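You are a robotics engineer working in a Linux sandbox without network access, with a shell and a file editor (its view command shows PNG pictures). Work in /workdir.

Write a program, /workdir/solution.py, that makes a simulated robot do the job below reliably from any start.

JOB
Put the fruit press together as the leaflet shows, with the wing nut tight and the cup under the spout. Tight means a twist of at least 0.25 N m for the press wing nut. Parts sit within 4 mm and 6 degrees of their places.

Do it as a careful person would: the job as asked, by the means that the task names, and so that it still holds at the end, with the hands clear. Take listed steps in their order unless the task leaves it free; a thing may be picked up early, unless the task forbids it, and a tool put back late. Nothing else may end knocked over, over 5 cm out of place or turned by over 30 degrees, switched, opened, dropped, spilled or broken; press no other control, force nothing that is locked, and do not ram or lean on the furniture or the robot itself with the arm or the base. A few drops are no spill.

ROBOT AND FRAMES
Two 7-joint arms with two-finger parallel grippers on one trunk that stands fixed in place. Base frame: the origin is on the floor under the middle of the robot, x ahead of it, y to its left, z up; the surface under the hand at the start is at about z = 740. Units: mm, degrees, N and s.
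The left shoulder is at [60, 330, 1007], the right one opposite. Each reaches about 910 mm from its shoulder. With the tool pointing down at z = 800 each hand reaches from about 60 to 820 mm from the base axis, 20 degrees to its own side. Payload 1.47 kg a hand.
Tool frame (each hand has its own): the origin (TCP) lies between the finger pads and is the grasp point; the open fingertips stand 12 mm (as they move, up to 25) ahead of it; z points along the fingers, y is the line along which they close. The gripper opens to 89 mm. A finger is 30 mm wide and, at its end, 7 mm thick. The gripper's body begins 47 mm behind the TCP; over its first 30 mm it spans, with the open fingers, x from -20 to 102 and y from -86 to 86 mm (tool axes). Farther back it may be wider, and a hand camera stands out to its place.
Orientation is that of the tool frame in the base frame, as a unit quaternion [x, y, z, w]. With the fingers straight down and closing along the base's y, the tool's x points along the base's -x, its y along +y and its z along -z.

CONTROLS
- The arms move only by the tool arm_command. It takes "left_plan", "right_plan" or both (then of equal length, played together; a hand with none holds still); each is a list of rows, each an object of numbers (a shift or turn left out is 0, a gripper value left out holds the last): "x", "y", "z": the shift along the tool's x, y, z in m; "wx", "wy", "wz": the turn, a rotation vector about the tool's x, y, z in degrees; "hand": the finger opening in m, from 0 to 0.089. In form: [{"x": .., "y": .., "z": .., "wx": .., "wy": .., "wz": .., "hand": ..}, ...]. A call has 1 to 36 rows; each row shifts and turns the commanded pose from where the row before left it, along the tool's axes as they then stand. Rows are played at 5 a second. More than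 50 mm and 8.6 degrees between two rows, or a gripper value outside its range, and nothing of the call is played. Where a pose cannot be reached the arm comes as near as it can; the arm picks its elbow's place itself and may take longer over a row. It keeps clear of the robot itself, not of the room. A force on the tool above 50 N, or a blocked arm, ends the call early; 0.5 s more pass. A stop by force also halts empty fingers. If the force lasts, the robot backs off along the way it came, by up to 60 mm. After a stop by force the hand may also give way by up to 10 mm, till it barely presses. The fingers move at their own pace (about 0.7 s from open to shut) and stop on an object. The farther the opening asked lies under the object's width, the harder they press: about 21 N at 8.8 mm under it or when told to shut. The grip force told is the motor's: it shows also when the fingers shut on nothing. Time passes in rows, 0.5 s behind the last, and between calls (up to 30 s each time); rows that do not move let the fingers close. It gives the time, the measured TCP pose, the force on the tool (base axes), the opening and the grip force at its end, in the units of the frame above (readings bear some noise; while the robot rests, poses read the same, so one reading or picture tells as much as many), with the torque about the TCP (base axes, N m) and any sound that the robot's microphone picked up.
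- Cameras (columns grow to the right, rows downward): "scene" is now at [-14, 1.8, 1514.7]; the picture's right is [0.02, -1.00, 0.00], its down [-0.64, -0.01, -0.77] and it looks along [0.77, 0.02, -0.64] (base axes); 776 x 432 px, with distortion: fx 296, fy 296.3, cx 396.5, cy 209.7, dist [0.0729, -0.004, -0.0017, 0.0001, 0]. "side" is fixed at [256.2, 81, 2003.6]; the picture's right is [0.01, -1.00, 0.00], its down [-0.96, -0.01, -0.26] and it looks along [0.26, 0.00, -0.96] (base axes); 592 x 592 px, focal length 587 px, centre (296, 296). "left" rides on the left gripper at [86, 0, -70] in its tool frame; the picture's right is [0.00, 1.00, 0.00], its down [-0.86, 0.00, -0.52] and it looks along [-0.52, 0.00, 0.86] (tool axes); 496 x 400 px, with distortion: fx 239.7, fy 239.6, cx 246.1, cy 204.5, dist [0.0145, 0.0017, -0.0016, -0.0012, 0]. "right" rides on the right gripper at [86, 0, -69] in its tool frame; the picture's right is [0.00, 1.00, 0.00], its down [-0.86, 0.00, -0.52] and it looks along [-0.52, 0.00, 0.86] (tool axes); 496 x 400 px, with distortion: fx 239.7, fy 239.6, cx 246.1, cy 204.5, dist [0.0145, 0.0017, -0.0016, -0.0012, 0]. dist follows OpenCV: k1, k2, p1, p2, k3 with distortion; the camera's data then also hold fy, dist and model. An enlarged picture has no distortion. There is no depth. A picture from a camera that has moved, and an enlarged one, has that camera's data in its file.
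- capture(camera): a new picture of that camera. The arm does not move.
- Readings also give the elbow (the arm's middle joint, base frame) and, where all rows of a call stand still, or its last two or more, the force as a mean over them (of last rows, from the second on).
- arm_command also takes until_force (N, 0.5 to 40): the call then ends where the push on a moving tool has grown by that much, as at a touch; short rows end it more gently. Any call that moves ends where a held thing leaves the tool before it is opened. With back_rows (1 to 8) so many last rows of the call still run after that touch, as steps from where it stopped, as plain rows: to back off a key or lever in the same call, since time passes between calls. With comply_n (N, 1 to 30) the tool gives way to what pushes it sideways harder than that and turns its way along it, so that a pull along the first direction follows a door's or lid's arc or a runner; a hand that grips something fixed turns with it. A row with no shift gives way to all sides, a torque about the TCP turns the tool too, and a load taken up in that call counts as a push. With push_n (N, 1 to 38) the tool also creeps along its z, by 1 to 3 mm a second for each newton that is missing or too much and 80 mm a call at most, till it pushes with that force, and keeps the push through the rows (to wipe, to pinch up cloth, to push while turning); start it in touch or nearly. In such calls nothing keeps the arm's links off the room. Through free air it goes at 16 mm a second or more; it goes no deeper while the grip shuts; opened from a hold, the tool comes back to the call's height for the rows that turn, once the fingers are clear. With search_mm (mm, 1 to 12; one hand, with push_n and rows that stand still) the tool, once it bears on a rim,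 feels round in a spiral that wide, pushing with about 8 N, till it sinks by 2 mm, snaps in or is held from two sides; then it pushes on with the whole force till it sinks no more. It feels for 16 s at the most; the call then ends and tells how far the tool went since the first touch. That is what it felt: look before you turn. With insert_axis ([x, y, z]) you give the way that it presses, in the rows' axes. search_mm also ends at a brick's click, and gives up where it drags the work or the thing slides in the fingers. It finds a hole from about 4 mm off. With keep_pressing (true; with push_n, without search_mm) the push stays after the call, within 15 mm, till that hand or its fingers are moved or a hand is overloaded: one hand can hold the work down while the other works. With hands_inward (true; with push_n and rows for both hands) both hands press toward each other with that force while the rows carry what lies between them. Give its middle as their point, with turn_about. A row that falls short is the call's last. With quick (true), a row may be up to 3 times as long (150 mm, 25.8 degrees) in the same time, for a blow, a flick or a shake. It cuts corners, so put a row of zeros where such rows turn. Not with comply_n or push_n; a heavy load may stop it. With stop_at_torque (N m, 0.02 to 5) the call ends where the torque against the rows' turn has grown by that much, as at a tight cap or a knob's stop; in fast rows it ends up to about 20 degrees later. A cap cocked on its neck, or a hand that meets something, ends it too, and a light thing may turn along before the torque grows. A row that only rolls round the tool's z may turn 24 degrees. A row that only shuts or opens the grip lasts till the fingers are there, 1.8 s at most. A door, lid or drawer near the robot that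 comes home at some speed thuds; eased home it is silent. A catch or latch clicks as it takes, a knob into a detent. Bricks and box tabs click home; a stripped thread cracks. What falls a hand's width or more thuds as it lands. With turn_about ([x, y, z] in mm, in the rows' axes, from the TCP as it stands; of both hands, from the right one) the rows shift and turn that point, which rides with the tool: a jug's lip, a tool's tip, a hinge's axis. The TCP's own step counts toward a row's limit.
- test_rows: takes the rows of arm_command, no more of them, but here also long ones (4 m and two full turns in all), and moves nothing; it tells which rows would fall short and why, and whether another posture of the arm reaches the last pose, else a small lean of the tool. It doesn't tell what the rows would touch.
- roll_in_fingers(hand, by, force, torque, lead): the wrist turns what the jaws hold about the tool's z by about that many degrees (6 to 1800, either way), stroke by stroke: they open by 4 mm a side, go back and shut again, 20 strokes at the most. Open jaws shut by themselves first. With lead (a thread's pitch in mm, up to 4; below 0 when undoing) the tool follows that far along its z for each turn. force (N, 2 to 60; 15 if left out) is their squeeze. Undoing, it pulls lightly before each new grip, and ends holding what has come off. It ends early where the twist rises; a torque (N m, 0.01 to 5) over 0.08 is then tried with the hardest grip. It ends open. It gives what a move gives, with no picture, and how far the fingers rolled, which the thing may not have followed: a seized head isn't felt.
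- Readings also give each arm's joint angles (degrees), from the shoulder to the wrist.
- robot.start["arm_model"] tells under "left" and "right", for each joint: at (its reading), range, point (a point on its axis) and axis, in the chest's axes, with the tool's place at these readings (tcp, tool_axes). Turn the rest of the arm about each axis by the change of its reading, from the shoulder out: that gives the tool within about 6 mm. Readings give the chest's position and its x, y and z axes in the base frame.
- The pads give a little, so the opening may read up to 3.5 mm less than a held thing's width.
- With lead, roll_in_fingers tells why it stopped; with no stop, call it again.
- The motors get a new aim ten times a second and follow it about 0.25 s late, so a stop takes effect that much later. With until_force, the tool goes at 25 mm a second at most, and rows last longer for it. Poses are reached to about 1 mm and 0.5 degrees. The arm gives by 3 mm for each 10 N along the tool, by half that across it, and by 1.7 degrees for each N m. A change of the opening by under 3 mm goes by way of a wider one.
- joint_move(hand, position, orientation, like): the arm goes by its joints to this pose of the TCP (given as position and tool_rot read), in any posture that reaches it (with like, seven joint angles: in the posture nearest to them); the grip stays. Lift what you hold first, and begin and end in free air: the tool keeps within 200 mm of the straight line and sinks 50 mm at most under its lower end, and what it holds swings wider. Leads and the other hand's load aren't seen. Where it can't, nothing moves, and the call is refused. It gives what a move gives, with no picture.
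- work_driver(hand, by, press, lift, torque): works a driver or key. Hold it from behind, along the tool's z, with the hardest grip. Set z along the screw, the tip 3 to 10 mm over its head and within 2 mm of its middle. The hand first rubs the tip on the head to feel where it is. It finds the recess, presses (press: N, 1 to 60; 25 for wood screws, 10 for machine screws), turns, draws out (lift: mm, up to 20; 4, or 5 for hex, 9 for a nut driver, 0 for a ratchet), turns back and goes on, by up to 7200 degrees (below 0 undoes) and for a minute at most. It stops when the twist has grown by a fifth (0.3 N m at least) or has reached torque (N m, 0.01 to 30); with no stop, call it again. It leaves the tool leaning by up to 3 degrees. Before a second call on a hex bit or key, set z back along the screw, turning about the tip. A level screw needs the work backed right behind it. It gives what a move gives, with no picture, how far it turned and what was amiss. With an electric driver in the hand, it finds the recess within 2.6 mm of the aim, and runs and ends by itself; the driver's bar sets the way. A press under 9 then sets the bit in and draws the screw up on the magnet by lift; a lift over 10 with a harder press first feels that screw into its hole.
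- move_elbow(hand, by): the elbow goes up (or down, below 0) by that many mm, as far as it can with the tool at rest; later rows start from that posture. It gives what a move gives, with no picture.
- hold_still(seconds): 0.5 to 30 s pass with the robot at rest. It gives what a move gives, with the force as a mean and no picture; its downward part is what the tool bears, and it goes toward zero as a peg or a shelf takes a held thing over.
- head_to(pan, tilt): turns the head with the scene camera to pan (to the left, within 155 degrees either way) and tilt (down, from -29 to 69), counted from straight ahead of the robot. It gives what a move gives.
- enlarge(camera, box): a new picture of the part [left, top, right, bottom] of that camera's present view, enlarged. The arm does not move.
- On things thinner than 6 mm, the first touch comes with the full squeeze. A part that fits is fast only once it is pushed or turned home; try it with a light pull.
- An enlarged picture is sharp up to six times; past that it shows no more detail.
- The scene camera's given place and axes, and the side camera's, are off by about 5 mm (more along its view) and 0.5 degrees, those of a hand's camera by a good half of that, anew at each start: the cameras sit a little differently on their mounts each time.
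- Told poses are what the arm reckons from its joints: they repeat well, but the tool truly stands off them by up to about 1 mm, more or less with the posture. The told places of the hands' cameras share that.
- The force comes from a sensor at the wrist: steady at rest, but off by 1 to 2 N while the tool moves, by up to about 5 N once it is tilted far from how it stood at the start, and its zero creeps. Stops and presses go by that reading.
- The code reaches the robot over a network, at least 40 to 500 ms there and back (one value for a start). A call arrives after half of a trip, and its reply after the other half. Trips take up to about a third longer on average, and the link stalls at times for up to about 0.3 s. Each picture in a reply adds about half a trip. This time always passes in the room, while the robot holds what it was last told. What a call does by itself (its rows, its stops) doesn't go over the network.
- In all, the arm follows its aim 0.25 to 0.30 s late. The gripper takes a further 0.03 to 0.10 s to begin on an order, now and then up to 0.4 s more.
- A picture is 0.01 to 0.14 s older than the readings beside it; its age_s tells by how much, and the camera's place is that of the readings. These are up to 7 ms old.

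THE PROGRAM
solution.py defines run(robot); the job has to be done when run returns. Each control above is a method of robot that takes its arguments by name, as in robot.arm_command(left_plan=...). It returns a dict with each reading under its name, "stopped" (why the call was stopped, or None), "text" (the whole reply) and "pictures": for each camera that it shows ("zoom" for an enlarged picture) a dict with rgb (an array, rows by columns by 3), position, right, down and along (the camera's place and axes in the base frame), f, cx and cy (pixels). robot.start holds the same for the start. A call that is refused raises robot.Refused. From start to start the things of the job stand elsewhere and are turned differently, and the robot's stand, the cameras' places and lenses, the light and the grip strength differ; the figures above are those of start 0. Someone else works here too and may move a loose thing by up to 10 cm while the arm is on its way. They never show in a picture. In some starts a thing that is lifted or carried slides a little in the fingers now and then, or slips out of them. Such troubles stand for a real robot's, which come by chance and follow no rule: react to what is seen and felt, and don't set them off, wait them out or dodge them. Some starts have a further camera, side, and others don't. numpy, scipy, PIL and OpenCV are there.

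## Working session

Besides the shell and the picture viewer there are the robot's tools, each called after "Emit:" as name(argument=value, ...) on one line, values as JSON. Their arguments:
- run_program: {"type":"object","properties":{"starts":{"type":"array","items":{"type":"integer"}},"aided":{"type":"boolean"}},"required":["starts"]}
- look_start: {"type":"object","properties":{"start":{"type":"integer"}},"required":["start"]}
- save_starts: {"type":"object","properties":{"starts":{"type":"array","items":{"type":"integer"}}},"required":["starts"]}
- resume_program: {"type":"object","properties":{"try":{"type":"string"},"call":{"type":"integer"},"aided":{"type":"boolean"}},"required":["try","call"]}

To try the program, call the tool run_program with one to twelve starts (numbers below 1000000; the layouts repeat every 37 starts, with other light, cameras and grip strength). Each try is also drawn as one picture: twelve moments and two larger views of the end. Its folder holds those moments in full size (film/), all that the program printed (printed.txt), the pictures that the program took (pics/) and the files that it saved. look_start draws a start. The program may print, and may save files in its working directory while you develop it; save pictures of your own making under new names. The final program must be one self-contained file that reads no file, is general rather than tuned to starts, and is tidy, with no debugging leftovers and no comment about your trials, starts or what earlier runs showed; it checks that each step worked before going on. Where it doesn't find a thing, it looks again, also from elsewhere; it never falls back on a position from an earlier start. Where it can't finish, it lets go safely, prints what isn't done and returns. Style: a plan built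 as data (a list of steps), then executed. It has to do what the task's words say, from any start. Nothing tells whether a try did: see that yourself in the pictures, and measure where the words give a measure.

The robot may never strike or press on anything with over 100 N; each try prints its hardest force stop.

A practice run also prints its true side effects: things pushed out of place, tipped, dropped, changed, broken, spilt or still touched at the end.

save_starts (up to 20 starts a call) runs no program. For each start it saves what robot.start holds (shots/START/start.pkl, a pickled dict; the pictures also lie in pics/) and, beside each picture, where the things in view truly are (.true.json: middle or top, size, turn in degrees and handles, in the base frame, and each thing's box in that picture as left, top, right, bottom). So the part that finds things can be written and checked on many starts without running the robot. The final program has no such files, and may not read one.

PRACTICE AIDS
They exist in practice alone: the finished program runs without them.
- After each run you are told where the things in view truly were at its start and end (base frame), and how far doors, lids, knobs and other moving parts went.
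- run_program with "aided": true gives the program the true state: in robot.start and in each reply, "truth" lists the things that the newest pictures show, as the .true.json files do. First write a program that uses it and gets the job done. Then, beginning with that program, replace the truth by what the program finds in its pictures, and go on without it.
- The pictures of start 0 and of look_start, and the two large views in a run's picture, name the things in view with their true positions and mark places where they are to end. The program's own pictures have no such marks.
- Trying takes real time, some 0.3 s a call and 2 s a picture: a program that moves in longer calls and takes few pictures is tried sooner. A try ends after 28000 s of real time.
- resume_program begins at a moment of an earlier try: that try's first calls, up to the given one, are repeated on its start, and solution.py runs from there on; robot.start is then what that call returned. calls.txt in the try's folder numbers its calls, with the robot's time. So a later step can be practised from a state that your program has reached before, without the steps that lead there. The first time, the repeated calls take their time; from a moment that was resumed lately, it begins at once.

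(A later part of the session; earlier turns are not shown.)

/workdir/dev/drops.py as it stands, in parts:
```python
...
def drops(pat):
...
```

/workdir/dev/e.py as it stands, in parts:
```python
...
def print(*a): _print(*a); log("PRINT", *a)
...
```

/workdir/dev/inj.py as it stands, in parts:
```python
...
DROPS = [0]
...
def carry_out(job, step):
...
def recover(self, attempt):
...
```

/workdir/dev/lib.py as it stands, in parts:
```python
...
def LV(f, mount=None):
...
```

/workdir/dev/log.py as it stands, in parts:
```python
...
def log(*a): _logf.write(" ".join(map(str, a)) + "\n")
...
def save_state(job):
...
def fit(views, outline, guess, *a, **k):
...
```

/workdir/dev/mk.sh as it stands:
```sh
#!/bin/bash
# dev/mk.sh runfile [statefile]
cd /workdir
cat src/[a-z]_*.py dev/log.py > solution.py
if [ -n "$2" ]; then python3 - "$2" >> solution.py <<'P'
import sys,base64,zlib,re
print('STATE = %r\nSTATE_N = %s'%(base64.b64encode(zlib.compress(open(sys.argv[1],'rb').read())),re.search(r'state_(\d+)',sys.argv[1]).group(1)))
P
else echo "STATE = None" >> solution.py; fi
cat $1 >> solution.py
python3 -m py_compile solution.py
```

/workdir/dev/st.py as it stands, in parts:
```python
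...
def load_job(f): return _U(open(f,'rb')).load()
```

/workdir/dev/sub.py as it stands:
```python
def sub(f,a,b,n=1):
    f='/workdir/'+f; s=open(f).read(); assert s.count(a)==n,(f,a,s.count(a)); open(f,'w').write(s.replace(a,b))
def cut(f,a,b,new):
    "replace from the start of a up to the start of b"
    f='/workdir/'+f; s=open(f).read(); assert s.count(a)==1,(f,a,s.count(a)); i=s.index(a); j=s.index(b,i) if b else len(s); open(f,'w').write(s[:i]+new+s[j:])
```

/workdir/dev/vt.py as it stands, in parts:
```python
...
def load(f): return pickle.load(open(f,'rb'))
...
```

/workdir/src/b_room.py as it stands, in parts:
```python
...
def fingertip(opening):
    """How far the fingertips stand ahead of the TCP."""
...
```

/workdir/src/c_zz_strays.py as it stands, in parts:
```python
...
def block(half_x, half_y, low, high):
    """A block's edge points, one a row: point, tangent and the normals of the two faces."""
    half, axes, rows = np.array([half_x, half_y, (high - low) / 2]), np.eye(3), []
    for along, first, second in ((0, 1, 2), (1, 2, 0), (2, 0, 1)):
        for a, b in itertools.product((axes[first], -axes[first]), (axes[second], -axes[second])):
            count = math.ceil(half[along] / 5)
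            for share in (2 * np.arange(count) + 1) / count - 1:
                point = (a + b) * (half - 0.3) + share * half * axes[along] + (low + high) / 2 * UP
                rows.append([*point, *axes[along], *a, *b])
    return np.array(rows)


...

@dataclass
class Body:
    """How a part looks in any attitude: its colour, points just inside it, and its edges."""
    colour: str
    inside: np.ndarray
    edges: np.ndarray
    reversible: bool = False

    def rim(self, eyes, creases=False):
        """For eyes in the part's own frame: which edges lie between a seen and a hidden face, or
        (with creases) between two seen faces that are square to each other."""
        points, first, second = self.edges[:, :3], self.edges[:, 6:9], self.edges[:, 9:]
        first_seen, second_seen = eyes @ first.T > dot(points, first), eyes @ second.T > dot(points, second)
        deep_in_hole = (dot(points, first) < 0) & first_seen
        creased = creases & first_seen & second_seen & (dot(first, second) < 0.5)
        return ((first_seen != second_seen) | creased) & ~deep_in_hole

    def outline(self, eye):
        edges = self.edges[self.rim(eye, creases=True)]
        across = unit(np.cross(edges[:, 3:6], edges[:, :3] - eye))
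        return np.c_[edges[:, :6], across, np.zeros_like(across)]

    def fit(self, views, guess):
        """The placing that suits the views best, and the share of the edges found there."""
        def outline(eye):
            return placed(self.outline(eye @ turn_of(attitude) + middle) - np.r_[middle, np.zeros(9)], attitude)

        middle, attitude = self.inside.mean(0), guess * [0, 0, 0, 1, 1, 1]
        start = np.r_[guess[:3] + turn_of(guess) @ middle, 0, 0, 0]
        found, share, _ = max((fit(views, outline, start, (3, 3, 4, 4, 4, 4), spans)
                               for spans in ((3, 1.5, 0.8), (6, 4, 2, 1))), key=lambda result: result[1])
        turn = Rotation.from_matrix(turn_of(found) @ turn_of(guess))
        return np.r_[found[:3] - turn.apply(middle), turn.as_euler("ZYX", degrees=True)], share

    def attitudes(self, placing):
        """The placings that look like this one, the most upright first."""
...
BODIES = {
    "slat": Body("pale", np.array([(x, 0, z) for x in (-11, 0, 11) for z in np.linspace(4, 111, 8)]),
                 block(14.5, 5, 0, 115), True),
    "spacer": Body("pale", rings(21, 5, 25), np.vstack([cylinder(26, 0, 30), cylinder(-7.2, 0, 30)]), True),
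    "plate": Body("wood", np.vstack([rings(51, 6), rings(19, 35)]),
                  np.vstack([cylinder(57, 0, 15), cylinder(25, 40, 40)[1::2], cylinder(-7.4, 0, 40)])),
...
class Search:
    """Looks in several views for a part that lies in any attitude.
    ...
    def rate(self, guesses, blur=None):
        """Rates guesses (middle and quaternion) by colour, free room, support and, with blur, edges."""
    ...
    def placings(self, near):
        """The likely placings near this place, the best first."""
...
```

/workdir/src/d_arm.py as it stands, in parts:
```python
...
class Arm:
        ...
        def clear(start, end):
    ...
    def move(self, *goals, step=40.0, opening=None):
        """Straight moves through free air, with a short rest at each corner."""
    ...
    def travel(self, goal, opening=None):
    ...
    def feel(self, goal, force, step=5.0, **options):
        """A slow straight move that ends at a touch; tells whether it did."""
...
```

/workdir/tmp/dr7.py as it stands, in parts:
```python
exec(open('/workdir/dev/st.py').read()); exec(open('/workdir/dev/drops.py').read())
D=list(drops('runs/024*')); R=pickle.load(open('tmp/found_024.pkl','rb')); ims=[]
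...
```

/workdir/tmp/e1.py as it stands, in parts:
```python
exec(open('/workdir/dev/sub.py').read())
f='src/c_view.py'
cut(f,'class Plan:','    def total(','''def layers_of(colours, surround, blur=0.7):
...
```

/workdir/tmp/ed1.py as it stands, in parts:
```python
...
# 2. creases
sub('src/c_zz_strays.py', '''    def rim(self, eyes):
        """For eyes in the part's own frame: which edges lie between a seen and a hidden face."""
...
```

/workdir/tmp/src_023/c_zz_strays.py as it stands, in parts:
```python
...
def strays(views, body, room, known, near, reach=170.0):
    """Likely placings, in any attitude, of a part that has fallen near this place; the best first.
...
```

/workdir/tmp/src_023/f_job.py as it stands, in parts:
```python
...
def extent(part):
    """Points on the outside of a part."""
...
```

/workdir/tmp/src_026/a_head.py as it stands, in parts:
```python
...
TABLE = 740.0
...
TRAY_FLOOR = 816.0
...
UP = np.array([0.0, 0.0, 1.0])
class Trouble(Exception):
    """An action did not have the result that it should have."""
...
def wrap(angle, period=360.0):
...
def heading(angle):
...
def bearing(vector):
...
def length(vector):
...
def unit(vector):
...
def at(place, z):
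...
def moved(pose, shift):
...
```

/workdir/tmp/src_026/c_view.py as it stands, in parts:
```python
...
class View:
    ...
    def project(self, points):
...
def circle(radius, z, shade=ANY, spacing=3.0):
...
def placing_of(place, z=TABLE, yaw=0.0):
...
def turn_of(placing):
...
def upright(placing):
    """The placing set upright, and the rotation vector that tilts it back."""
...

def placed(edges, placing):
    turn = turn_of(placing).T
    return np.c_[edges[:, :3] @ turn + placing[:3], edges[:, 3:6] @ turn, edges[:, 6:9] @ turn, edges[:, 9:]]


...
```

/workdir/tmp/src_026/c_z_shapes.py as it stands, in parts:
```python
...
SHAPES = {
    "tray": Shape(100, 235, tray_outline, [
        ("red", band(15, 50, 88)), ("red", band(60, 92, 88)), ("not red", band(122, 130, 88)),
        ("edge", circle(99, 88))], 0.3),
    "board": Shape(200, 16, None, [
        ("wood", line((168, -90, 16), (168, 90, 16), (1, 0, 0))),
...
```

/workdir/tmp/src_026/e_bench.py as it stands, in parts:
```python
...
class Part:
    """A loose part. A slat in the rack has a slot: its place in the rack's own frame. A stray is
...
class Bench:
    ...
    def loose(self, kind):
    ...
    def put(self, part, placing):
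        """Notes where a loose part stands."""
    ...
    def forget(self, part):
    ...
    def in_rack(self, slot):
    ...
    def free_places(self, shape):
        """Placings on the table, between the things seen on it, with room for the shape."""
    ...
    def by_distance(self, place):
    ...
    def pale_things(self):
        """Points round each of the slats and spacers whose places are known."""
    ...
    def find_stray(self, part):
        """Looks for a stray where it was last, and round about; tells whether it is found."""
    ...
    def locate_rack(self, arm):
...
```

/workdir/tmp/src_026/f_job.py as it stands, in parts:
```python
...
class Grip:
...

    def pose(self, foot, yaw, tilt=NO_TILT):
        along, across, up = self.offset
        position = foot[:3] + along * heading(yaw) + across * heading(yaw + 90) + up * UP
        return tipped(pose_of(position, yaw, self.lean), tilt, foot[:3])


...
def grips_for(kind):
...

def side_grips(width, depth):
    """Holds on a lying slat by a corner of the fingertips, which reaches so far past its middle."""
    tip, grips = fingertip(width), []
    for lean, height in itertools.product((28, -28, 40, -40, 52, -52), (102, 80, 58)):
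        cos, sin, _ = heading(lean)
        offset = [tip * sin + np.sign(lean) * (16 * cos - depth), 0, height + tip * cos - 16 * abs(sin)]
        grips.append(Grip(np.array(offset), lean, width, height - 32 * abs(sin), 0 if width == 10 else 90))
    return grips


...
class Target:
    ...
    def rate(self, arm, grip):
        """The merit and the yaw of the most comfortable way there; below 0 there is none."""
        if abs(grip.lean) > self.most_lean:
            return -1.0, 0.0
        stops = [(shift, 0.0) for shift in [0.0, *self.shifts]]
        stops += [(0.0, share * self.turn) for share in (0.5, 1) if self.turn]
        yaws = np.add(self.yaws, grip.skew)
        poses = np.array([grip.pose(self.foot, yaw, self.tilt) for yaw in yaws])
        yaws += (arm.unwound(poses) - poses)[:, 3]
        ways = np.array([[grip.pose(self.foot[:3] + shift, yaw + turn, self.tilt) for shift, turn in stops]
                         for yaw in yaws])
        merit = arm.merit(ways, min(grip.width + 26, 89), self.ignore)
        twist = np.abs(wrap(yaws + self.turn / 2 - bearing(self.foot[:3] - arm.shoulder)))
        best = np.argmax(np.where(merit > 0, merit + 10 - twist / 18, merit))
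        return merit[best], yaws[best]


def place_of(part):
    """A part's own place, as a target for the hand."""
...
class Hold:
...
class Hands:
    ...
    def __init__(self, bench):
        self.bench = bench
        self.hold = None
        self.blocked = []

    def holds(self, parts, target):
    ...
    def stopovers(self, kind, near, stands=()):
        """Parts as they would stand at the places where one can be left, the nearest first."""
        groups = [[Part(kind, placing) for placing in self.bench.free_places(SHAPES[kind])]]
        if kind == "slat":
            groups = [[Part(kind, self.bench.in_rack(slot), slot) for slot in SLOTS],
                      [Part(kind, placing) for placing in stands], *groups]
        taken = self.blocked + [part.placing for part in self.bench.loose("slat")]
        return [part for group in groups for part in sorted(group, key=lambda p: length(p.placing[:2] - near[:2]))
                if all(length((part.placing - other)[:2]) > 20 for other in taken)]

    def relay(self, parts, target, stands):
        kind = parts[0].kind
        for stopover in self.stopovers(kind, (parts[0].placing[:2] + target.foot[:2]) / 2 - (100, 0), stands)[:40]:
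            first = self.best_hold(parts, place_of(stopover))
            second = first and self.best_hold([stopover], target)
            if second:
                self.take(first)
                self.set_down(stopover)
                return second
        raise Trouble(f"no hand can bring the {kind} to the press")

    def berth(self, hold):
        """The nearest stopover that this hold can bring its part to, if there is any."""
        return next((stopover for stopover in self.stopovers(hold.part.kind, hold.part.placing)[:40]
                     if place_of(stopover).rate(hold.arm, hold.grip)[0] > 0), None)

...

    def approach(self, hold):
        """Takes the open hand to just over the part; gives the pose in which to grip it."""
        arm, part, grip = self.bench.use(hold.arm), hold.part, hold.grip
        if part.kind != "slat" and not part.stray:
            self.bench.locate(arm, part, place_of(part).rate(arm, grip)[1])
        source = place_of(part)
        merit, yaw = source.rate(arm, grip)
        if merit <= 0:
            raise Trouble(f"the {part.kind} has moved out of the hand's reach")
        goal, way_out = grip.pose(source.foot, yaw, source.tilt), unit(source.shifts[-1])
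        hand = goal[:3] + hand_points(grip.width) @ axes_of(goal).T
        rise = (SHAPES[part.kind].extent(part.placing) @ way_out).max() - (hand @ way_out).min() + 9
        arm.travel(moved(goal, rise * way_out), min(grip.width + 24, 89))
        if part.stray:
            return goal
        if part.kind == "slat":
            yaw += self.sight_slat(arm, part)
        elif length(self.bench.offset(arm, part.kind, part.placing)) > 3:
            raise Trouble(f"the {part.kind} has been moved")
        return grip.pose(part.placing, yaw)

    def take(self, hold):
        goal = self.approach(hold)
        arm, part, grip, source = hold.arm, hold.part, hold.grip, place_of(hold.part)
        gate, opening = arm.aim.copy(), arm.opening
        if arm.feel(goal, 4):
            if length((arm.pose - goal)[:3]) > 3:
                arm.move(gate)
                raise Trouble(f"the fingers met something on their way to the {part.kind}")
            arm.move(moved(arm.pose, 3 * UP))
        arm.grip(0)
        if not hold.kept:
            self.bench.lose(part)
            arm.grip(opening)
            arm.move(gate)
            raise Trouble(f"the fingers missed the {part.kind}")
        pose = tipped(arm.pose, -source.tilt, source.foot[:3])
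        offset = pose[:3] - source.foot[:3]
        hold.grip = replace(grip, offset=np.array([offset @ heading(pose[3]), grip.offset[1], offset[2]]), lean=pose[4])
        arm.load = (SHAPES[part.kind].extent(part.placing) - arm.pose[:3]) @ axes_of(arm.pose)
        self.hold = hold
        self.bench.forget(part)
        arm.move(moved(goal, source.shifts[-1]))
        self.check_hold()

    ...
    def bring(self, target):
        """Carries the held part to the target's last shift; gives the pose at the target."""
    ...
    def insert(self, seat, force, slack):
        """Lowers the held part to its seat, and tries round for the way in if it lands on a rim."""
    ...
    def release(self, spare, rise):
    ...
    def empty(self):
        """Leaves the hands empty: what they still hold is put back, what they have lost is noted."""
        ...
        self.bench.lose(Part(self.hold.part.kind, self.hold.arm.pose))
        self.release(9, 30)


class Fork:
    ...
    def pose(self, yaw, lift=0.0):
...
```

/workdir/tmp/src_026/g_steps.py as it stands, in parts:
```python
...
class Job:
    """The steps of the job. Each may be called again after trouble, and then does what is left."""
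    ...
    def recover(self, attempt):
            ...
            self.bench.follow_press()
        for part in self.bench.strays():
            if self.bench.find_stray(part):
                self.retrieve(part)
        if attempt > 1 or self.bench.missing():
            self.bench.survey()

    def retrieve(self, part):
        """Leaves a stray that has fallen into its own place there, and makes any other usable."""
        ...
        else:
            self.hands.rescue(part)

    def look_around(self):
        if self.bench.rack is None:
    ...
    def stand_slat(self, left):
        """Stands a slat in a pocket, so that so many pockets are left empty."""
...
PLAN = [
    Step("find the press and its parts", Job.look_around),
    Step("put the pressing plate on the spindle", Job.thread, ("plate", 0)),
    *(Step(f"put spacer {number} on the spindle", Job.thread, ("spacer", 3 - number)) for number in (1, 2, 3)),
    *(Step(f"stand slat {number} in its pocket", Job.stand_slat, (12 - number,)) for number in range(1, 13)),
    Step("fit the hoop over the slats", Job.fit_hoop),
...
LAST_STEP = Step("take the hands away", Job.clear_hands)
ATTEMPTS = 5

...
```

```bash
cd /workdir && cat dev/st.py && ls runs/026_start75/ runs/026_start75/*/ | head -40 | tr '\n' ' '; cat > tmp/cr.py <<'EOF'
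exec(open('/workdir/dev/st.py').read())
import re,os
d='runs/026_start75'
L=open(d+'/log.txt').read()
st=sorted(_g.glob(d+'/state_*.pkl'))
job=load_job(st[0])
for m in re.finditer(r'STRAY #(\d+) (\[.*?\]) ->.*truth (press slat|pressing plate)',L):
    n=int(m.group(1)); guess=np.array(eval(m.group(2))); kind='slat' if 'slat' in m.group(3) else 'plate'
    fs=[f for f in sorted(_g.glob(d+'/p*.pkl')) if int(f[-7:-4])<=n][-3:]
    V=[]
    for f in fs:
        cam=pickle.load(open(f,'rb'))['cam']; arm=[a for a in job.bench.arms if a.side==cam][0]; V.append(LV(f,arm.mount))
    body=BODIES[kind]; p,sh=body.fit(V,guess); c=p[:3]+turn_of(p)@UP*body.edges[:,2].max()/2
    t=min(V[-1].p['truth'],key=lambda t:length(t['centre']-c))
    print(n,kind,p.round(1),'sh %.2f'%sh,(c-t['centre']).round(1),t['size'])
EOF
python3 tmp/cr.py
```

```text
# exec: load_job(statefile) gives a Job offline
exec(open('/workdir/dev/lib.py').read())
class _U(pickle.Unpickler):
    def find_class(s,m,n): return globals()[n] if m=='sol' else super().find_class(m,n)
def load_job(f): return _U(open(f,'rb')).load()
runs/026_start75/: calls.txt film film.png log.txt p006.pkl p007.pkl p010.pkl p012.pkl p014.pkl p019.pkl p021.pkl p023.pkl p027.pkl p028.pkl p029.pkl p032.pkl p034.pkl p036.pkl p037.pkl p039.pkl p041.pkl p051.pkl p053.pkl p055.pkl p058.pkl p061.pkl p064.pkl p068.pkl p069.pkl p070.pkl p073.pkl p075.pkl p083.pkl p085.pkl p087.pkl p096.pkl p098.pkl p107.pkl p109.pkl 64 plate [ 279.2 -243.1  740.5  -63.3    0.    -0.1] sh 0.76 [ 0.2 -1.1  0.5] [114.0, 114.0, 40.0]
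163 slat [ 453.4  119.6  808.8 -118.2   60.2  136.6] sh 0.75 [-0.3  0.1  1. ] [29.0, 10.0, 115.0]
187 slat [ 453.3  119.6  808.6 -118.3   60.   136.5] sh 0.73 [-0.4  0.1  0.8] [29.0, 10.0, 115.0]
214 slat [426.7 223.2 768.2  19.7  -1.1  90.6] sh 0.75 [0.1 0.2 0.6] [29.0, 10.0, 115.0]
226 slat [426.8 223.6 773.8  19.7   8.3  89.9] sh 0.77 [0.2 0.7 6.9] [29.0, 10.0, 115.0]
287 slat [ 465.6  115.4  774.5 -160.3   -8.6   90.7] sh 0.78 [0.1 0.3 6.9] [29.0, 10.0, 115.0]
315 slat [401.8 205.7 767.8  49.6   0.2  89.9] sh 0.74 [-0.5  0.5  1. ] [29.0, 10.0, 115.0]
```

```bash
cd /workdir && cat > tmp/ed2.py <<'EOF'
import sys; sys.path.insert(0,'dev')
from sub import sub, cut
sub('src/c_zz_strays.py', '''        start = np.r_[guess[:3] + turn_of(guess) @ middle, 0, 0, 0]
        found, share, _ = max((fit(views, outline, start, (3, 3, 4, 4, 4, 4), spans)
                               for spans in ((3, 1.5, 0.8), (6, 4, 2, 1))), key=lambda result: result[1])
''', '''        starts = [np.r_[guess[:3] + turn_of(guess) @ middle + rise * UP, 0, 0, 0] for rise in (0, -6, -12, 6)]
        fits = [fit(views, outline, start, (3, 3, 4, 4, 4, 4), spans)
                for start in starts for spans in ((3, 1.5, 0.8), (6, 4, 2, 1, 0.8))]
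        found, share, _ = max(fits, key=lambda result: result[1])
''')
EOF
python3 tmp/ed2.py; time python3 tmp/cr.py
```

```text
64 plate [ 279.2 -243.1  740.4  -63.7    0.1   -0.1] sh 0.78 [ 0.2 -1.1  0.4] [114.0, 114.0, 40.0]
163 slat [ 453.4  119.7  809.  -118.    60.   136.9] sh 0.76 [-0.3  0.1  1.1] [29.0, 10.0, 115.0]
187 slat [ 453.3  119.8  808.4 -118.3   60.   136.5] sh 0.72 [-0.4  0.2  0.6] [29.0, 10.0, 115.0]
214 slat [426.7 223.2 768.2  19.7  -1.1  90.6] sh 0.75 [0.1 0.2 0.6] [29.0, 10.0, 115.0]
226 slat [426.8 223.6 773.8  19.7   8.3  89.9] sh 0.77 [0.2 0.7 6.9] [29.0, 10.0, 115.0]
287 slat [ 465.6  115.4  774.5 -160.3   -8.6   90.7] sh 0.78 [0.1 0.3 6.9] [29.0, 10.0, 115.0]
315 slat [401.8 205.6 767.9  49.6   0.2  89.9] sh 0.76 [-0.5  0.5  1. ] [29.0, 10.0, 115.0]
real	0m6.137s
user	0m6.100s
sys	0m0.092s
```

```bash
cd /workdir && cat dev/lib.py | tail -40; cat >> tmp/cr.py <<'EOF'
    if n in (226,287):
        ims=[]
        for v in V:
            im=np.ascontiguousarray(v.p['rgb']).copy()
            e=placed(body.outline((v.eye-p[:3])@turn_of(p)),p)
            for x,y in v.project(e[:,:3]): cv2.circle(im,(int(x),int(y)),1,(0,0,255),-1)
            ims.append(im)
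        ALL=globals().get('ALL',[])+[np.hstack(ims)]
        for v in V: print([ (t['centre'],t['tilt']) for t in v.p['truth'] if length(t['centre']-c)<20])
cv2.imwrite('tmp/s.png',np.vstack(ALL)[...,::-1])
EOF
python3 tmp/cr.py | tail -9
```

```text
import glob as _g, pickle, sys, json
for _f in sorted(_g.glob('/workdir/src/[a-z]_*.py')): exec(compile(open(_f).read(), _f, 'exec'))
sys.path.insert(0,'/workdir/dev')
from vt import sheet
np.set_printoptions(suppress=True, linewidth=200, precision=2)
def LV(f, mount=None):
    p=pickle.load(open(f,'rb')); v=View(p,mount); v.rgb=p['rgb']; v.p=p; return v
def draw(v, edges, k=1, col=(0,255,0)):
    im=(255*(v.rgb[:,:,::-1]/255.)**0.7).astype('u1'); im=cv2.resize(im,None,fx=k,fy=k,interpolation=cv2.INTER_CUBIC)
    for u in v.project(edges[:,:3]):
        if np.abs(u).max()<3000: cv2.circle(im,(int(round(((u[0]+.5)*k-.5)*16)),int(round(((u[1]+.5)*k-.5)*16))),14,col,-1,cv2.LINE_AA,4)
    return im
226 slat [426.8 223.6 773.8  19.7   8.3  89.9] sh 0.77 [0.2 0.7 6.9] [29.0, 10.0, 115.0]
[([446.0, 169.0, 767.0], 90)]
[([446.0, 169.0, 767.0], 90)]
[([446.0, 169.0, 767.0], 90)]
287 slat [ 465.6  115.4  774.5 -160.3   -8.6   90.7] sh 0.78 [0.1 0.3 6.9] [29.0, 10.0, 115.0]
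[([446.0, 169.0, 767.0], 90)]
[([446.0, 169.0, 767.0], 90)]
[([446.0, 169.0, 767.0], 90)]
315 slat [401.8 205.6 767.9  49.6   0.2  89.9] sh 0.76 [-0.5  0.5  1. ] [29.0, 10.0, 115.0]
```

View /workdir/tmp/s.png

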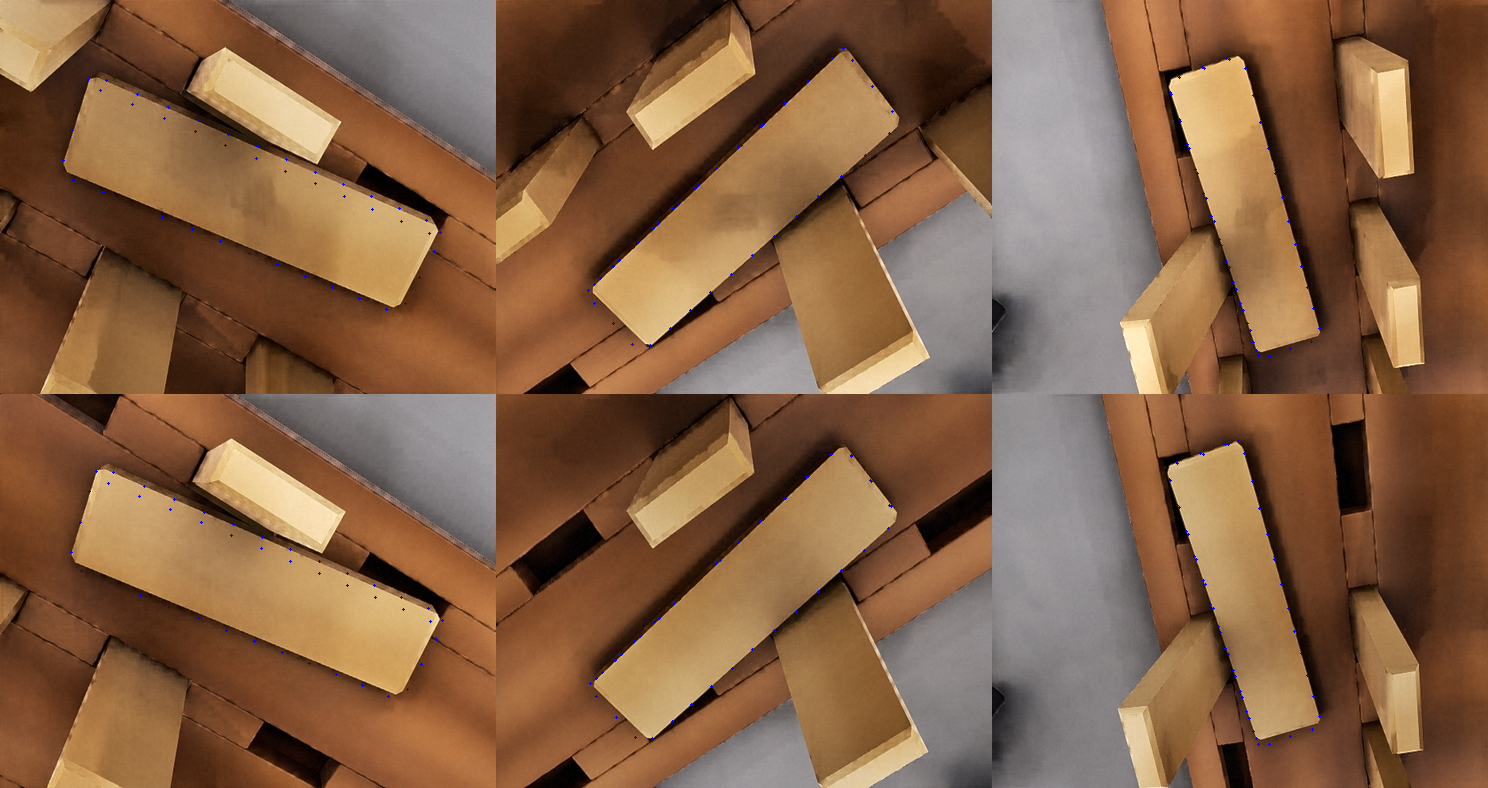

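```bash
cd /workdir && cat > tmp/ed2.py <<'EOF'
import sys; sys.path.insert(0,'dev')
from sub import sub, cut
sub('src/c_zz_strays.py', '''    def outline(self, eye):
        edges = self.edges[self.rim(eye, creases=True)]
''', '''    def outline(self, eye, up):
        """The edges that an eye sees, less those of the underside, which lie in shadow."""
        lit = np.minimum(self.edges[:, 6:9] @ up, self.edges[:, 9:] @ up) > -0.8
        edges = self.edges[self.rim(eye, creases=True) & lit]
''')
sub('src/c_zz_strays.py', '''            return placed(self.outline(eye @ turn_of(attitude) + middle) - np.r_[middle, np.zeros(9)], attitude)
''', '''            edges = self.outline(eye @ turn_of(attitude) + middle, UP @ turn_of(attitude))
            return placed(edges - np.r_[middle, np.zeros(9)], attitude)
''')
EOF
python3 tmp/ed2.py; sed -i '/if n in (226/,$d' tmp/cr.py; python3 tmp/cr.py
```

```text
64 plate [ 279.2 -243.   740.4  -63.     0.1   -0.1] sh 0.78 [ 0.2 -1.1  0.4] [114.0, 114.0, 40.0]
163 slat [ 454.5  119.9  808.  -111.6   63.6  142.2] sh 0.76 [0.8 0.5 0.8] [29.0, 10.0, 115.0]
187 slat [ 454.1  121.4  807.2 -109.2   64.   144.6] sh 0.73 [ 0.5  2.  -0.3] [29.0, 10.0, 115.0]
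214 slat [426.7 223.3 768.1  19.8  -1.1  90.2] sh 0.73 [0.1 0.4 0.9] [29.0, 10.0, 115.0]
226 slat [426.4 223.1 768.   20.1   4.   85.8] sh 0.73 [0.3 0.5 5.2] [29.0, 10.0, 115.0]
287 slat [ 466.2  115.1  774.2 -159.9   -3.6   93. ] sh 0.76 [ 0.3 -0.2  4.2] [29.0, 10.0, 115.0]
315 slat [401.7 205.4 768.8  49.8   2.3  90. ] sh 0.67 [-0.5  0.4  1.8] [29.0, 10.0, 115.0]
```

```bash
cd /workdir && cat > tmp/cr2.py <<'EOF'
src=open('tmp/cr.py').read()
pre,post=src.split("import re,os")
exec(pre)
_fit=fit
def fit(*a,**k):
    r=_fit(*a,**k); print('      z %.1f  ang %s sh %.2f'%(r[0][2],r[0][3:].round(1),r[1])); return r
exec("import re,os"+post.replace("    fs=","    if n not in (226,287,187): continue\n    fs="))
EOF
python3 tmp/cr2.py
```

```text
      z 787.6  ang [ 1.4 -3.7  3.6] sh 0.65
      z 787.4  ang [ 1.8 -4.4  4.2] sh 0.67
      z 787.8  ang [ 0.8 -2.2  2.3] sh 0.70
      z 787.4  ang [ 1.8 -4.4  4.2] sh 0.66
      z 786.6  ang [ 2.2 -6.   4.2] sh 0.73
      z 787.4  ang [ 1.8 -4.4  4.2] sh 0.66
      z 787.6  ang [ 1.4 -3.6  3.6] sh 0.65
      z 787.4  ang [ 1.8 -4.4  4.1] sh 0.66
187 slat [ 454.1  121.4  807.2 -109.2   64.   144.6] sh 0.73 [ 0.5  2.  -0.3] [29.0, 10.0, 115.0]
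      z 772.2  ang [ 0.4  2.4 -5. ] sh 0.73
      z 768.8  ang [-0.   2.  -0.4] sh 0.62
      z 768.6  ang [-0.   1.5 -0.2] sh 0.61
      z 768.6  ang [-0.   1.5 -0.3] sh 0.61
      z 768.5  ang [-0.   1.1 -0.1] sh 0.63
      z 768.5  ang [-0.   1.2 -0.1] sh 0.63
      z 776.7  ang [ 0.  -1.7  1.7] sh 0.71
      z 768.9  ang [-0.   2.3 -0.6] sh 0.62
226 slat [426.4 223.1 768.   20.1   4.   85.8] sh 0.73 [0.3 0.5 5.2] [29.0, 10.0, 115.0]
      z 776.6  ang [ 0.5 -2.7 -1.1] sh 0.49
      z 769.3  ang [-0.1  3.7 -1.4] sh 0.68
      z 771.2  ang [ 0.4  1.4 -3.5] sh 0.76
      z 769.1  ang [-0.1  2.7 -1.1] sh 0.67
      z 769.0  ang [-0.   2.4 -1. ] sh 0.65
      z 769.1  ang [-0.1  2.7 -1.1] sh 0.66
      z 782.3  ang [-0.2  6.6 -1. ] sh 0.43
      z 769.4  ang [-0.1  4.  -1.6] sh 0.68
287 slat [ 466.2  115.1  774.2 -159.9   -3.6   93. ] sh 0.76 [ 0.3 -0.2  4.2] [29.0, 10.0, 115.0]
```

```bash
cd /workdir && cat > tmp/cr2.py <<'EOF'
src=open('tmp/cr.py').read()
pre,post=src.split("import re,os")
exec(pre)
for g,e in ((0.3,0),(0.3,1),(0.6,0.5),(0.6,1.2)):
    print(g,e)
    BODIES['slat'].edges=block(14.5+g,5+g,e,115-e)
    exec("import re,os"+post.replace("    fs=","    if kind!='slat': continue\n    fs=").replace("body.edges[:,2].max()/2","57.5").replace(",t['size']",""))
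EOF
python3 tmp/cr2.py
```

```text
0.3 0
163 slat [ 453.2  119.7  808.8 -118.4   60.1  136.6] sh 0.88 [-0.4  0.3  0.9]
187 slat [ 453.1  119.6  808.5 -118.3   60.1  136.7] sh 0.88 [-0.5  0.2  0.6]
214 slat [426.5 223.3 767.7  19.8  -0.4  90.1] sh 0.84 [-0.   0.2  0.6]
226 slat [426.6 223.4 767.6  19.8  -0.6  90.1] sh 0.85 [0.1 0.2 0.4]
287 slat [ 465.4  114.9  767.2 -160.2    0.1   89.8] sh 0.91 [-0.1  0.   0.4]
315 slat [401.6 205.3 767.7  49.9   0.3  90. ] sh 0.89 [-0.4  0.3  0.7]
0.3 1
163 slat [ 453.5  119.1  808.6 -118.7   60.8  136. ] sh 0.94 [-0.2 -0.   1.4]
187 slat [ 453.3  119.1  808.2 -118.8   60.9  135.8] sh 0.94 [-0.4 -0.   1.1]
214 slat [426.7 222.4 768.3  19.8  -0.1  90.5] sh 0.84 [ 0.2 -0.7  0.8]
226 slat [426.4 223.9 767.7  19.8  -0.5  90.2] sh 0.85 [-0.1  0.8  0.5]
287 slat [ 465.6  114.2  767.2 -160.2   -0.2   89.7] sh 0.91 [ 0.2 -0.7  0.5]
315 slat [401.  205.8 767.6  49.9   0.5  89.7] sh 0.94 [-1.   0.8  0.9]
0.6 0.5
163 slat [ 453.   119.4  808.5 -119.1   59.7  136.1] sh 0.88 [-0.5  0.   0.6]
187 slat [ 452.8  119.1  808.2 -119.7   59.7  135.5] sh 0.83 [-0.7 -0.1  0.6]
214 slat [426.6 222.6 767.2  19.8   2.9  90.3] sh 0.72 [ 0.  -0.5 -0.1]
226 slat [427.4 223.1 769.5  19.7  -5.1  90.7] sh 0.88 [ 0.8 -0.   1.8]
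287 slat [ 465.6  114.6  766.2 -160.5    2.5   88.3] sh 0.90 [ 0.3 -0.2  0.9]
315 slat [401.6 204.8 768.2  50.1   2.7  90.6] sh 0.83 [-0.3 -0.1  0.6]
0.6 1.2
163 slat [ 453.2  119.   808.1 -119.9   60.2  135. ] sh 0.88 [-0.5 -0.1  0.9]
187 slat [ 453.1  118.7  807.6 -120.9   60.   134. ] sh 0.88 [-0.6 -0.4  0.7]
214 slat [426.7 222.2 767.3  19.8   3.2  90.3] sh 0.71 [ 0.2 -0.9  0. ]
226 slat [427.  223.9 768.5  19.7  -3.9  90. ] sh 0.85 [0.4 0.7 1.5]
287 slat [ 466.1  114.7  768.7 -160.2    4.4   90.2] sh 0.81 [ 0.6 -0.2  1.5]
315 slat [400.9 205.6 767.4  49.9   2.4  89.6] sh 0.84 [-1.1  0.6  0.8]
```

```bash
cd /workdir && cat > tmp/ed3.py <<'EOF'
import sys; sys.path.insert(0,'dev')
from sub import sub, cut
sub('src/c_zz_strays.py','point = (a + b) * (half - 0.3) + share * half * axes[along] + (low + high) / 2 * UP','point = (a + b + share * axes[along]) * half + (low + high) / 2 * UP')
sub('src/c_zz_strays.py','for rise in (0, -6, -12, 6)]','for rise in (0, -8, 6)]')
sub('src/c_view.py','''def placed(edges, placing):''','''def levelled(placing):
    """A lying placing, rolled about its own z till its x or its y is level."""
    turn = turn_of(placing) @ turn_of(placing_of((0, 0), 0, wrap(bearing(turn_of(placing)[2]), 90)))
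    return np.r_[placing[:3], Rotation.from_matrix(turn).as_euler("ZYX", degrees=True)]


def placed(edges, placing):''')
F='src/f_job.py'
cut(F,'@dataclass\nclass Grip:','    def pose(self, foot','''@dataclass
class Grip:
    """A hold on a part. The offset leads from the part's foot to the TCP: along the tool's
    heading, across it and up. The fingertips' lowest corner stands `low` over the foot. The skew
    leads from the part's heading to the tool's. The fingers come with `spare` more than the width
    and, if nothing stops them, go `plunge` deeper."""
    offset: np.ndarray
    lean: float
    width: float
    low: float
    skew: float = 0.0
    spare: float = 24.0
    plunge: float = 0.0

    @property
    def opening(self):
        return min(self.width + self.spare, 89)

''')
cut(F,'def side_grips(','@dataclass\nclass Target','''def side_grips(leans):
    """Holds on a lying slat's faces or edges, by a corner of the fingertips that reaches to its middle."""
    grips = []
    for (width, skew), lean, sign, height in itertools.product(((10, 0), (29, 90)), leans, (1, -1), (104, 82, 60)):
        tip, (cos, sin, _) = fingertip(width), heading(lean)
        offset = np.array([sign * (tip * sin + 16 * cos + 1), 0, height + tip * cos - 16 * sin])
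        grips.append(Grip(offset, sign * lean, width, height - 32 * sin, skew, spare=11, plunge=10))
    return grips


''')
sub(F,'arm.merit(ways, min(grip.width + 26, 89), self.ignore)','arm.merit(ways, grip.opening, self.ignore)')
sub(F,'arm.travel(moved(goal, rise * way_out), min(grip.width + 24, 89))','arm.travel(moved(goal, rise * way_out), grip.opening)')
cut(F,'    def berth(self, hold):','    def approach(self','''    def berth(self, hold, stopovers):
        """The first of the stopovers that this hold can bring its part to, if there is any."""
        return next((stopover for stopover in stopovers if place_of(stopover).rate(hold.arm, hold.grip)[0] > 0), None)

    def put_back(self):
        """Leaves the held part at a safe place near to where it came from."""
        part = self.hold.part
        beds = self.beds(part) if self.hold.grip.plunge else ()
        stopover = self.berth(self.hold, itertools.chain(self.stopovers(part.kind, part.placing), beds))
        if stopover is None:
            raise Trouble(f"there is no room to leave the {part.kind}")
        self.set_down(stopover)

    def stray_holds(self, part, grips):
        """The holds that can take a stray up by either end; the best first, but those tried before last."""
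        holds = []
        for placing, arm, grip in itertools.product(BODIES[part.kind].attitudes(part.placing), self.bench.arms, grips):
            end = replace(part, placing=levelled(placing) if grip.plunge else placing)
            merit = replace(place_of(end), ignore=(part,)).rate(arm, grip)[0]
            if merit > 0:
                doubt = 30 * self.tried.count((arm, grip.lean, grip.low))
                holds.append(Hold(arm, end, grip, min(merit, 14) - abs(abs(grip.lean) - 4 * grip.plunge) / 4 - doubt))
        return sorted(holds, key=lambda hold: -hold.worth)

    def beds(self, slat):
        """The slat as it would lie in the open, where a hand can stand it up; the nearest first."""
        places = self.bench.free_places(replace(SHAPES["slat"], radius=75))
        attitude = (14.5, 90, 0) if abs(turn_of(slat.placing)[2, 0]) > 0.7 else (5, 0, 90)
        for place in sorted(places, key=lambda place: length((place - slat.placing)[:2]))[:20]:
            for yaw in range(0, 180, 30):
                placing = np.r_[place[:2], TABLE + attitude[0], yaw, attitude[1] - 0.01, attitude[2]]
                bed = Part("slat", moved(placing, -57.5 * turn_of(placing) @ UP), stray=True)
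                if self.way_up(bed, side_grips((40, 52)), least_worth=8):
                    yield from (replace(bed, placing=end) for end in BODIES["slat"].attitudes(bed.placing))

    def way_up(self, part, grips, least_worth=-math.inf):
        """A hold on a stray and the stopover at which that can stand it up, if there are any."""
        for hold in self.stray_holds(part, grips):
            stopover = hold.worth > least_worth and self.berth(hold, self.stopovers(part.kind, part.placing))
            if stopover:
                return hold, stopover
        return None

    def way_out(self, slat):
        """A hold from above on a lying slat and the bed that it can bring it to, if there are any."""
        for hold in self.stray_holds(slat, side_grips((40, 52, 64, 77, 90)))[:6]:
            bed = self.berth(hold, self.beds(hold.part))
            if bed:
                return hold, bed
        return None

    def rescue(self, part):
        """Stands a stray up at a free place, or brings it into the open; tells whether a hand got at it."""
        way = self.way_up(part, grips_for(part.kind))
        if not way and part.kind == "slat" and length(upright(part.placing)[1]) > 30:
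            way = self.way_up(part, side_grips((28, 40, 52, 62))) or self.way_out(part)
        if way:
            hold, stopover = way
            part.placing, hold.part = hold.part.placing, part
            self.tried.append((hold.arm, hold.grip.lean, hold.grip.low))
            if stopover.slot:
                self.bench.locate_rack(hold.arm)
                stopover.placing = self.bench.in_rack(stopover.slot)
            self.take(hold)
            self.set_down(stopover)
            self.tried.clear()
        return bool(way)

    def set_down(self, stopover):
        seat, grip, slat = self.bring(place_of(stopover)), self.hold.grip, stopover.kind == "slat"
        self.blocked.append(stopover.placing)
        self.insert(seat, 3, 12 if slat else 30)
        self.blocked.pop()
        self.bench.put(stopover, moved(stopover.placing, at(self.hold.arm.aim - seat, 0)))
        self.release(9 if slat else 20, SHAPES[stopover.kind].height - grip.low + 12)

''')
sub(F,'''        return [part for group in groups for part in sorted(group, key=lambda p: length(p.placing[:2] - near[:2]))
                if all(length((part.placing - other)[:2]) > 20 for other in taken)]''','''        return [part for group in groups for part in sorted(group, key=lambda p: length(p.placing[:2] - near[:2]))
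                if all(length((part.placing - other)[:2]) > 20 for other in taken)][:40]''')
sub(F,'(100, 0), stands)[:40]:','(100, 0), stands):')
sub(F,'''        self.blocked = []
''','''        self.blocked, self.tried = [], []
''')
sub(F,'''        if arm.feel(goal, 4):
            if length((arm.pose - goal)[:3]) > 3:
                arm.move(gate)
                raise Trouble(f"the fingers met something on their way to the {part.kind}")
            arm.move(moved(arm.pose, 3 * UP))
''','''        if arm.feel(moved(goal, -grip.plunge * UP), 4):
            if (arm.pose - goal)[:3] @ unit(source.shifts[-1]) > (-2 if grip.plunge else 3):
                arm.move(gate)
                raise Trouble(f"the fingers met something on their way to the {part.kind}")
            arm.move(moved(arm.pose, (1.2 if grip.plunge else 3) * UP))
''')
sub(F,'''        self.release(9, 30)
''','''        self.release(9, 30 * (self.hold.arm.aim[2] < 1000))
''')
G='src/g_steps.py'
sub(G,'''        for part in self.bench.strays():
            if self.bench.find_stray(part):
                self.retrieve(part)
''','''        for part in [part for part in self.bench.strays() if self.bench.find_stray(part)]:
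            self.retrieve(part)
''')
sub(G,'''        else:
            self.hands.rescue(part)
''','''        elif self.hands.rescue(part) and self.bench.parts[-1].stray and self.bench.find_stray(self.bench.parts[-1]):
            self.hands.rescue(self.bench.parts[-1])
''')
sub(G,'ATTEMPTS = 5','ATTEMPTS = 7')
EOF
python3 tmp/ed3.py; cat > tmp/dr6.py <<'EOF'
# plan rescue for the offline cases
exec(open('/workdir/dev/st.py').read()); exec(open('/workdir/dev/drops.py').read())
from multiprocessing import Pool
import time
D=list(drops(sys.argv[1])); CF='tmp/found_%s.pkl'%sys.argv[1][5:8]
def find(k):
    d=D[k]; b=d['job'].bench; body=BODIES[d['kind']]
    S=Search(d['views'],body,b.room,b.pale_things()).placings(d['pose'])
    if d['kind']=='slat' and d['truth']:
        c=np.array(d['truth'][-1]['centre']); S=sorted(S,key=lambda p:length(p[:3]+turn_of(p)@(57.5*UP)-c))
    return [body.fit(d['views'],p) for p in S[:1]]
def plan(k):
    d=D[k]; b=d['job'].bench; H=d['job'].hands; H.blocked=[]; H.tried=[]
    for p in b.parts: p.stray=False
    if not R[k]: return
    p,sh=R[k][0]; part=Part(d['kind'],stray=True); b.put(part,BODIES[d['kind']].attitudes(p)[0]); t=time.time(); msg='NO WAY'
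    tilt=length(upright(part.placing)[1])
    if d['kind']!='slat' and tilt<3.5: return
    got=[]
    H.take=lambda h: got.append(h); H.set_down=lambda s: got.append(s); b.locate_rack=lambda a: None
    if H.rescue(part):
        h,s=got; msg='%s lean %d w %d low %.0f worth %.0f -> %s %s'%(h.arm.side,h.grip.lean,h.grip.width,h.grip.low,h.worth,'BED' if s.stray else '',s.slot or s.placing[:2].round())
    elif d['kind']=='slat':
        for q in b.loose('slat'): b.forget(q)
        if H.rescue(part): msg+=' (later yes)'
    e=SHAPES[d['kind']].extent(p)
    print(k,d['kind'],'sh %.2f tilt %.0f z %.0f..%.0f r %.0f'%(sh,tilt,e[:,2].min(),e[:,2].max(),length((e.mean(0)-b.press[:3])[:2])),'%.0fs'%(time.time()-t),msg,flush=True)
if os.path.exists(CF): R=pickle.load(open(CF,'rb'))
else:
    with Pool(2) as P: R=P.map(find,range(len(D)))
    pickle.dump(R,open(CF,'wb'))
with Pool(2) as P: P.map(plan,range(len(D)),1)
EOF
rm tmp/found_02*.pkl; export OMP_NUM_THREADS=1 OPENBLAS_NUM_THREADS=1; (time python3 tmp/dr6.py 'runs/024*' | sort -n; python3 tmp/dr6.py 'runs/025*' | sort -n) 2>&1 | tail -60
```

```text
0 slat sh 0.75 tilt 0 z 760..875 r 189 0s left lean -12 w 10 low 99 worth 10 ->  (30, 66, 6.0)
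1 slat sh 0.70 tilt 0 z 831..946 r 80 0s left lean 0 w 10 low 99 worth 14 ->  (-30, 66, 6.0)
2 slat sh 0.84 tilt 89 z 739..750 r 140 2s NO WAY (later yes)
3 slat sh 0.68 tilt 0 z 738..853 r 139 0s left lean 0 w 10 low 99 worth 14 ->  (-90, 66, 6.0)
4 slat sh 0.57 tilt 88 z 737..770 r 192 0s left lean -62 w 10 low 76 worth 8 ->  (90, 66, 6.0)
5 slat sh 0.60 tilt 0 z 814..929 r 70 0s left lean 0 w 10 low 99 worth 14 ->  (-90, 0, 6.0)
6 slat sh 0.58 tilt 0 z 738..854 r 147 0s left lean 0 w 10 low 99 worth 14 ->  (-90, 0, 6.0)
7 slat sh 0.63 tilt 0 z 865..980 r 70 0s left lean 0 w 10 low 99 worth 14 ->  (-90, 0, 6.0)
8 slat sh 0.49 tilt 82 z 754..788 r 154 0s left lean 52 w 29 low 35 worth 11 ->  (-30, -66, 6.0)
9 slat sh 0.67 tilt 11 z 746..861 r 252 0s left lean 0 w 10 low 99 worth 14 ->  (-30, 66, 6.0)
10 slat sh 0.60 tilt 0 z 834..949 r 79 0s left lean -12 w 10 low 99 worth 11 ->  (-90, 66, 6.0)
11 slat sh 0.51 tilt 1 z 814..930 r 70 0s left lean 0 w 10 low 99 worth 14 ->  (-90, 0, 6.0)
12 slat sh 0.52 tilt 1 z 824..940 r 70 0s left lean 0 w 10 low 99 worth 14 ->  (-90, 0, 6.0)
13 slat sh 0.52 tilt 89 z 737..749 r 211 0s left lean 40 w 29 low 83 worth 2 ->  (-90, 0, 6.0)
14 slat sh 0.72 tilt 0 z 815..930 r 70 0s left lean 0 w 10 low 99 worth 14 ->  (-90, -66, 6.0)
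15 slat sh 0.54 tilt 70 z 738..788 r 174 7s left lean 77 w 29 low 29 worth 5 -> BED [272. 205.]
16 slat sh 0.54 tilt 82 z 739..771 r 127 1s left lean 62 w 29 low 76 worth 4 ->  [ 592. -133.]
17 slat sh 0.54 tilt 82 z 739..772 r 137 2s NO WAY
18 slat sh 0.48 tilt 1 z 745..860 r 255 0s left lean 0 w 10 low 99 worth 14 ->  (-30, 66, 6.0)
19 slat sh 0.61 tilt 12 z 745..863 r 247 0s left lean 0 w 10 low 99 worth 14 ->  (-30, 66, 6.0)
20 slat sh 0.46 tilt 90 z 761..772 r 315 1s left lean 40 w 29 low 83 worth 14 ->  (-30, 0, 6.0)
21 slat sh 0.64 tilt 0 z 814..929 r 70 0s left lean 0 w 10 low 99 worth 14 ->  (-90, 66, 6.0)
22 slat sh 0.59 tilt 89 z 738..750 r 188 1s left lean 77 w 29 low 73 worth 5 -> BED [364. 477.]
23 slat sh 0.46 tilt 65 z 731..788 r 202 0s left lean -62 w 29 low 76 worth 8 ->  [684. 255.]
24 slat sh 0.71 tilt 90 z 759..773 r 263 2s NO WAY (later yes)
25 slat sh 0.68 tilt 83 z 738..763 r 244 0s left lean 62 w 29 low 54 worth 8 ->  (-90, 0, 6.0)

real	2m21.562s
user	3m43.634s
sys	0m10.597s
3 spacer sh 0.66 tilt 30 z 739..791 r 213 1s left lean 0 w 52 low 4 worth 14 ->  [471. -94.]
14 cup sh 0.58 tilt 89 z 738..793 r 337 0s right lean 32 w 54 low 27 worth 6 ->  [468.  40.]
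16 spacer sh 0.70 tilt 26 z 739..789 r 134 1s left lean -25 w 52 low 4 worth -2 ->  [281. -41.]
17 hoop sh 0.74 tilt 7 z 739..776 r 205 1s left lean 0 w 27 low 2 worth 14 ->  [ 521. -281.]
19 nut sh 0.38 tilt 84 z 709..803 r 134 0s NO WAY
```

```bash
cd /workdir && cat > dev/res.py <<'EOF'
# rescue practice: drop slats on the way to the press, then recover
CHANCE["slat"] = 1.0; OTHER = 0.0
def run(robot):
    job = JOB[0] = Job(robot); carry_out(job, PLAN[0]); job.stack_top = TRAY_FLOOR
    job.bench.locate_rack(job.bench.by_distance(job.bench.rack)[0])
    for n in range(ROUNDS):
        log("== round", n); DROPS[0] = 0
        job.empty_pockets = job.empty_pockets[3:] + job.empty_pockets[:3]
        try: job.stand_slat(0)
        except Trouble as t: log("TROUBLE", t)
        for k in range(2):
            try: job.recover(1)
            except Trouble as t: log("TROUBLE", t); continue
            except Exception as e: log("CRASH", _tb.format_exc()); return
            break
        log("RESULT strays", len(job.bench.strays()), "loose", len(job.bench.loose("slat")), "empty", len(job.empty_pockets)); save_state(job)
ROUNDS = 7
EOF
cat dev/e.py dev/inj.py dev/res.py > tmp/e2.py && dev/mk.sh tmp/e2.py
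```

```text
(no output)
```

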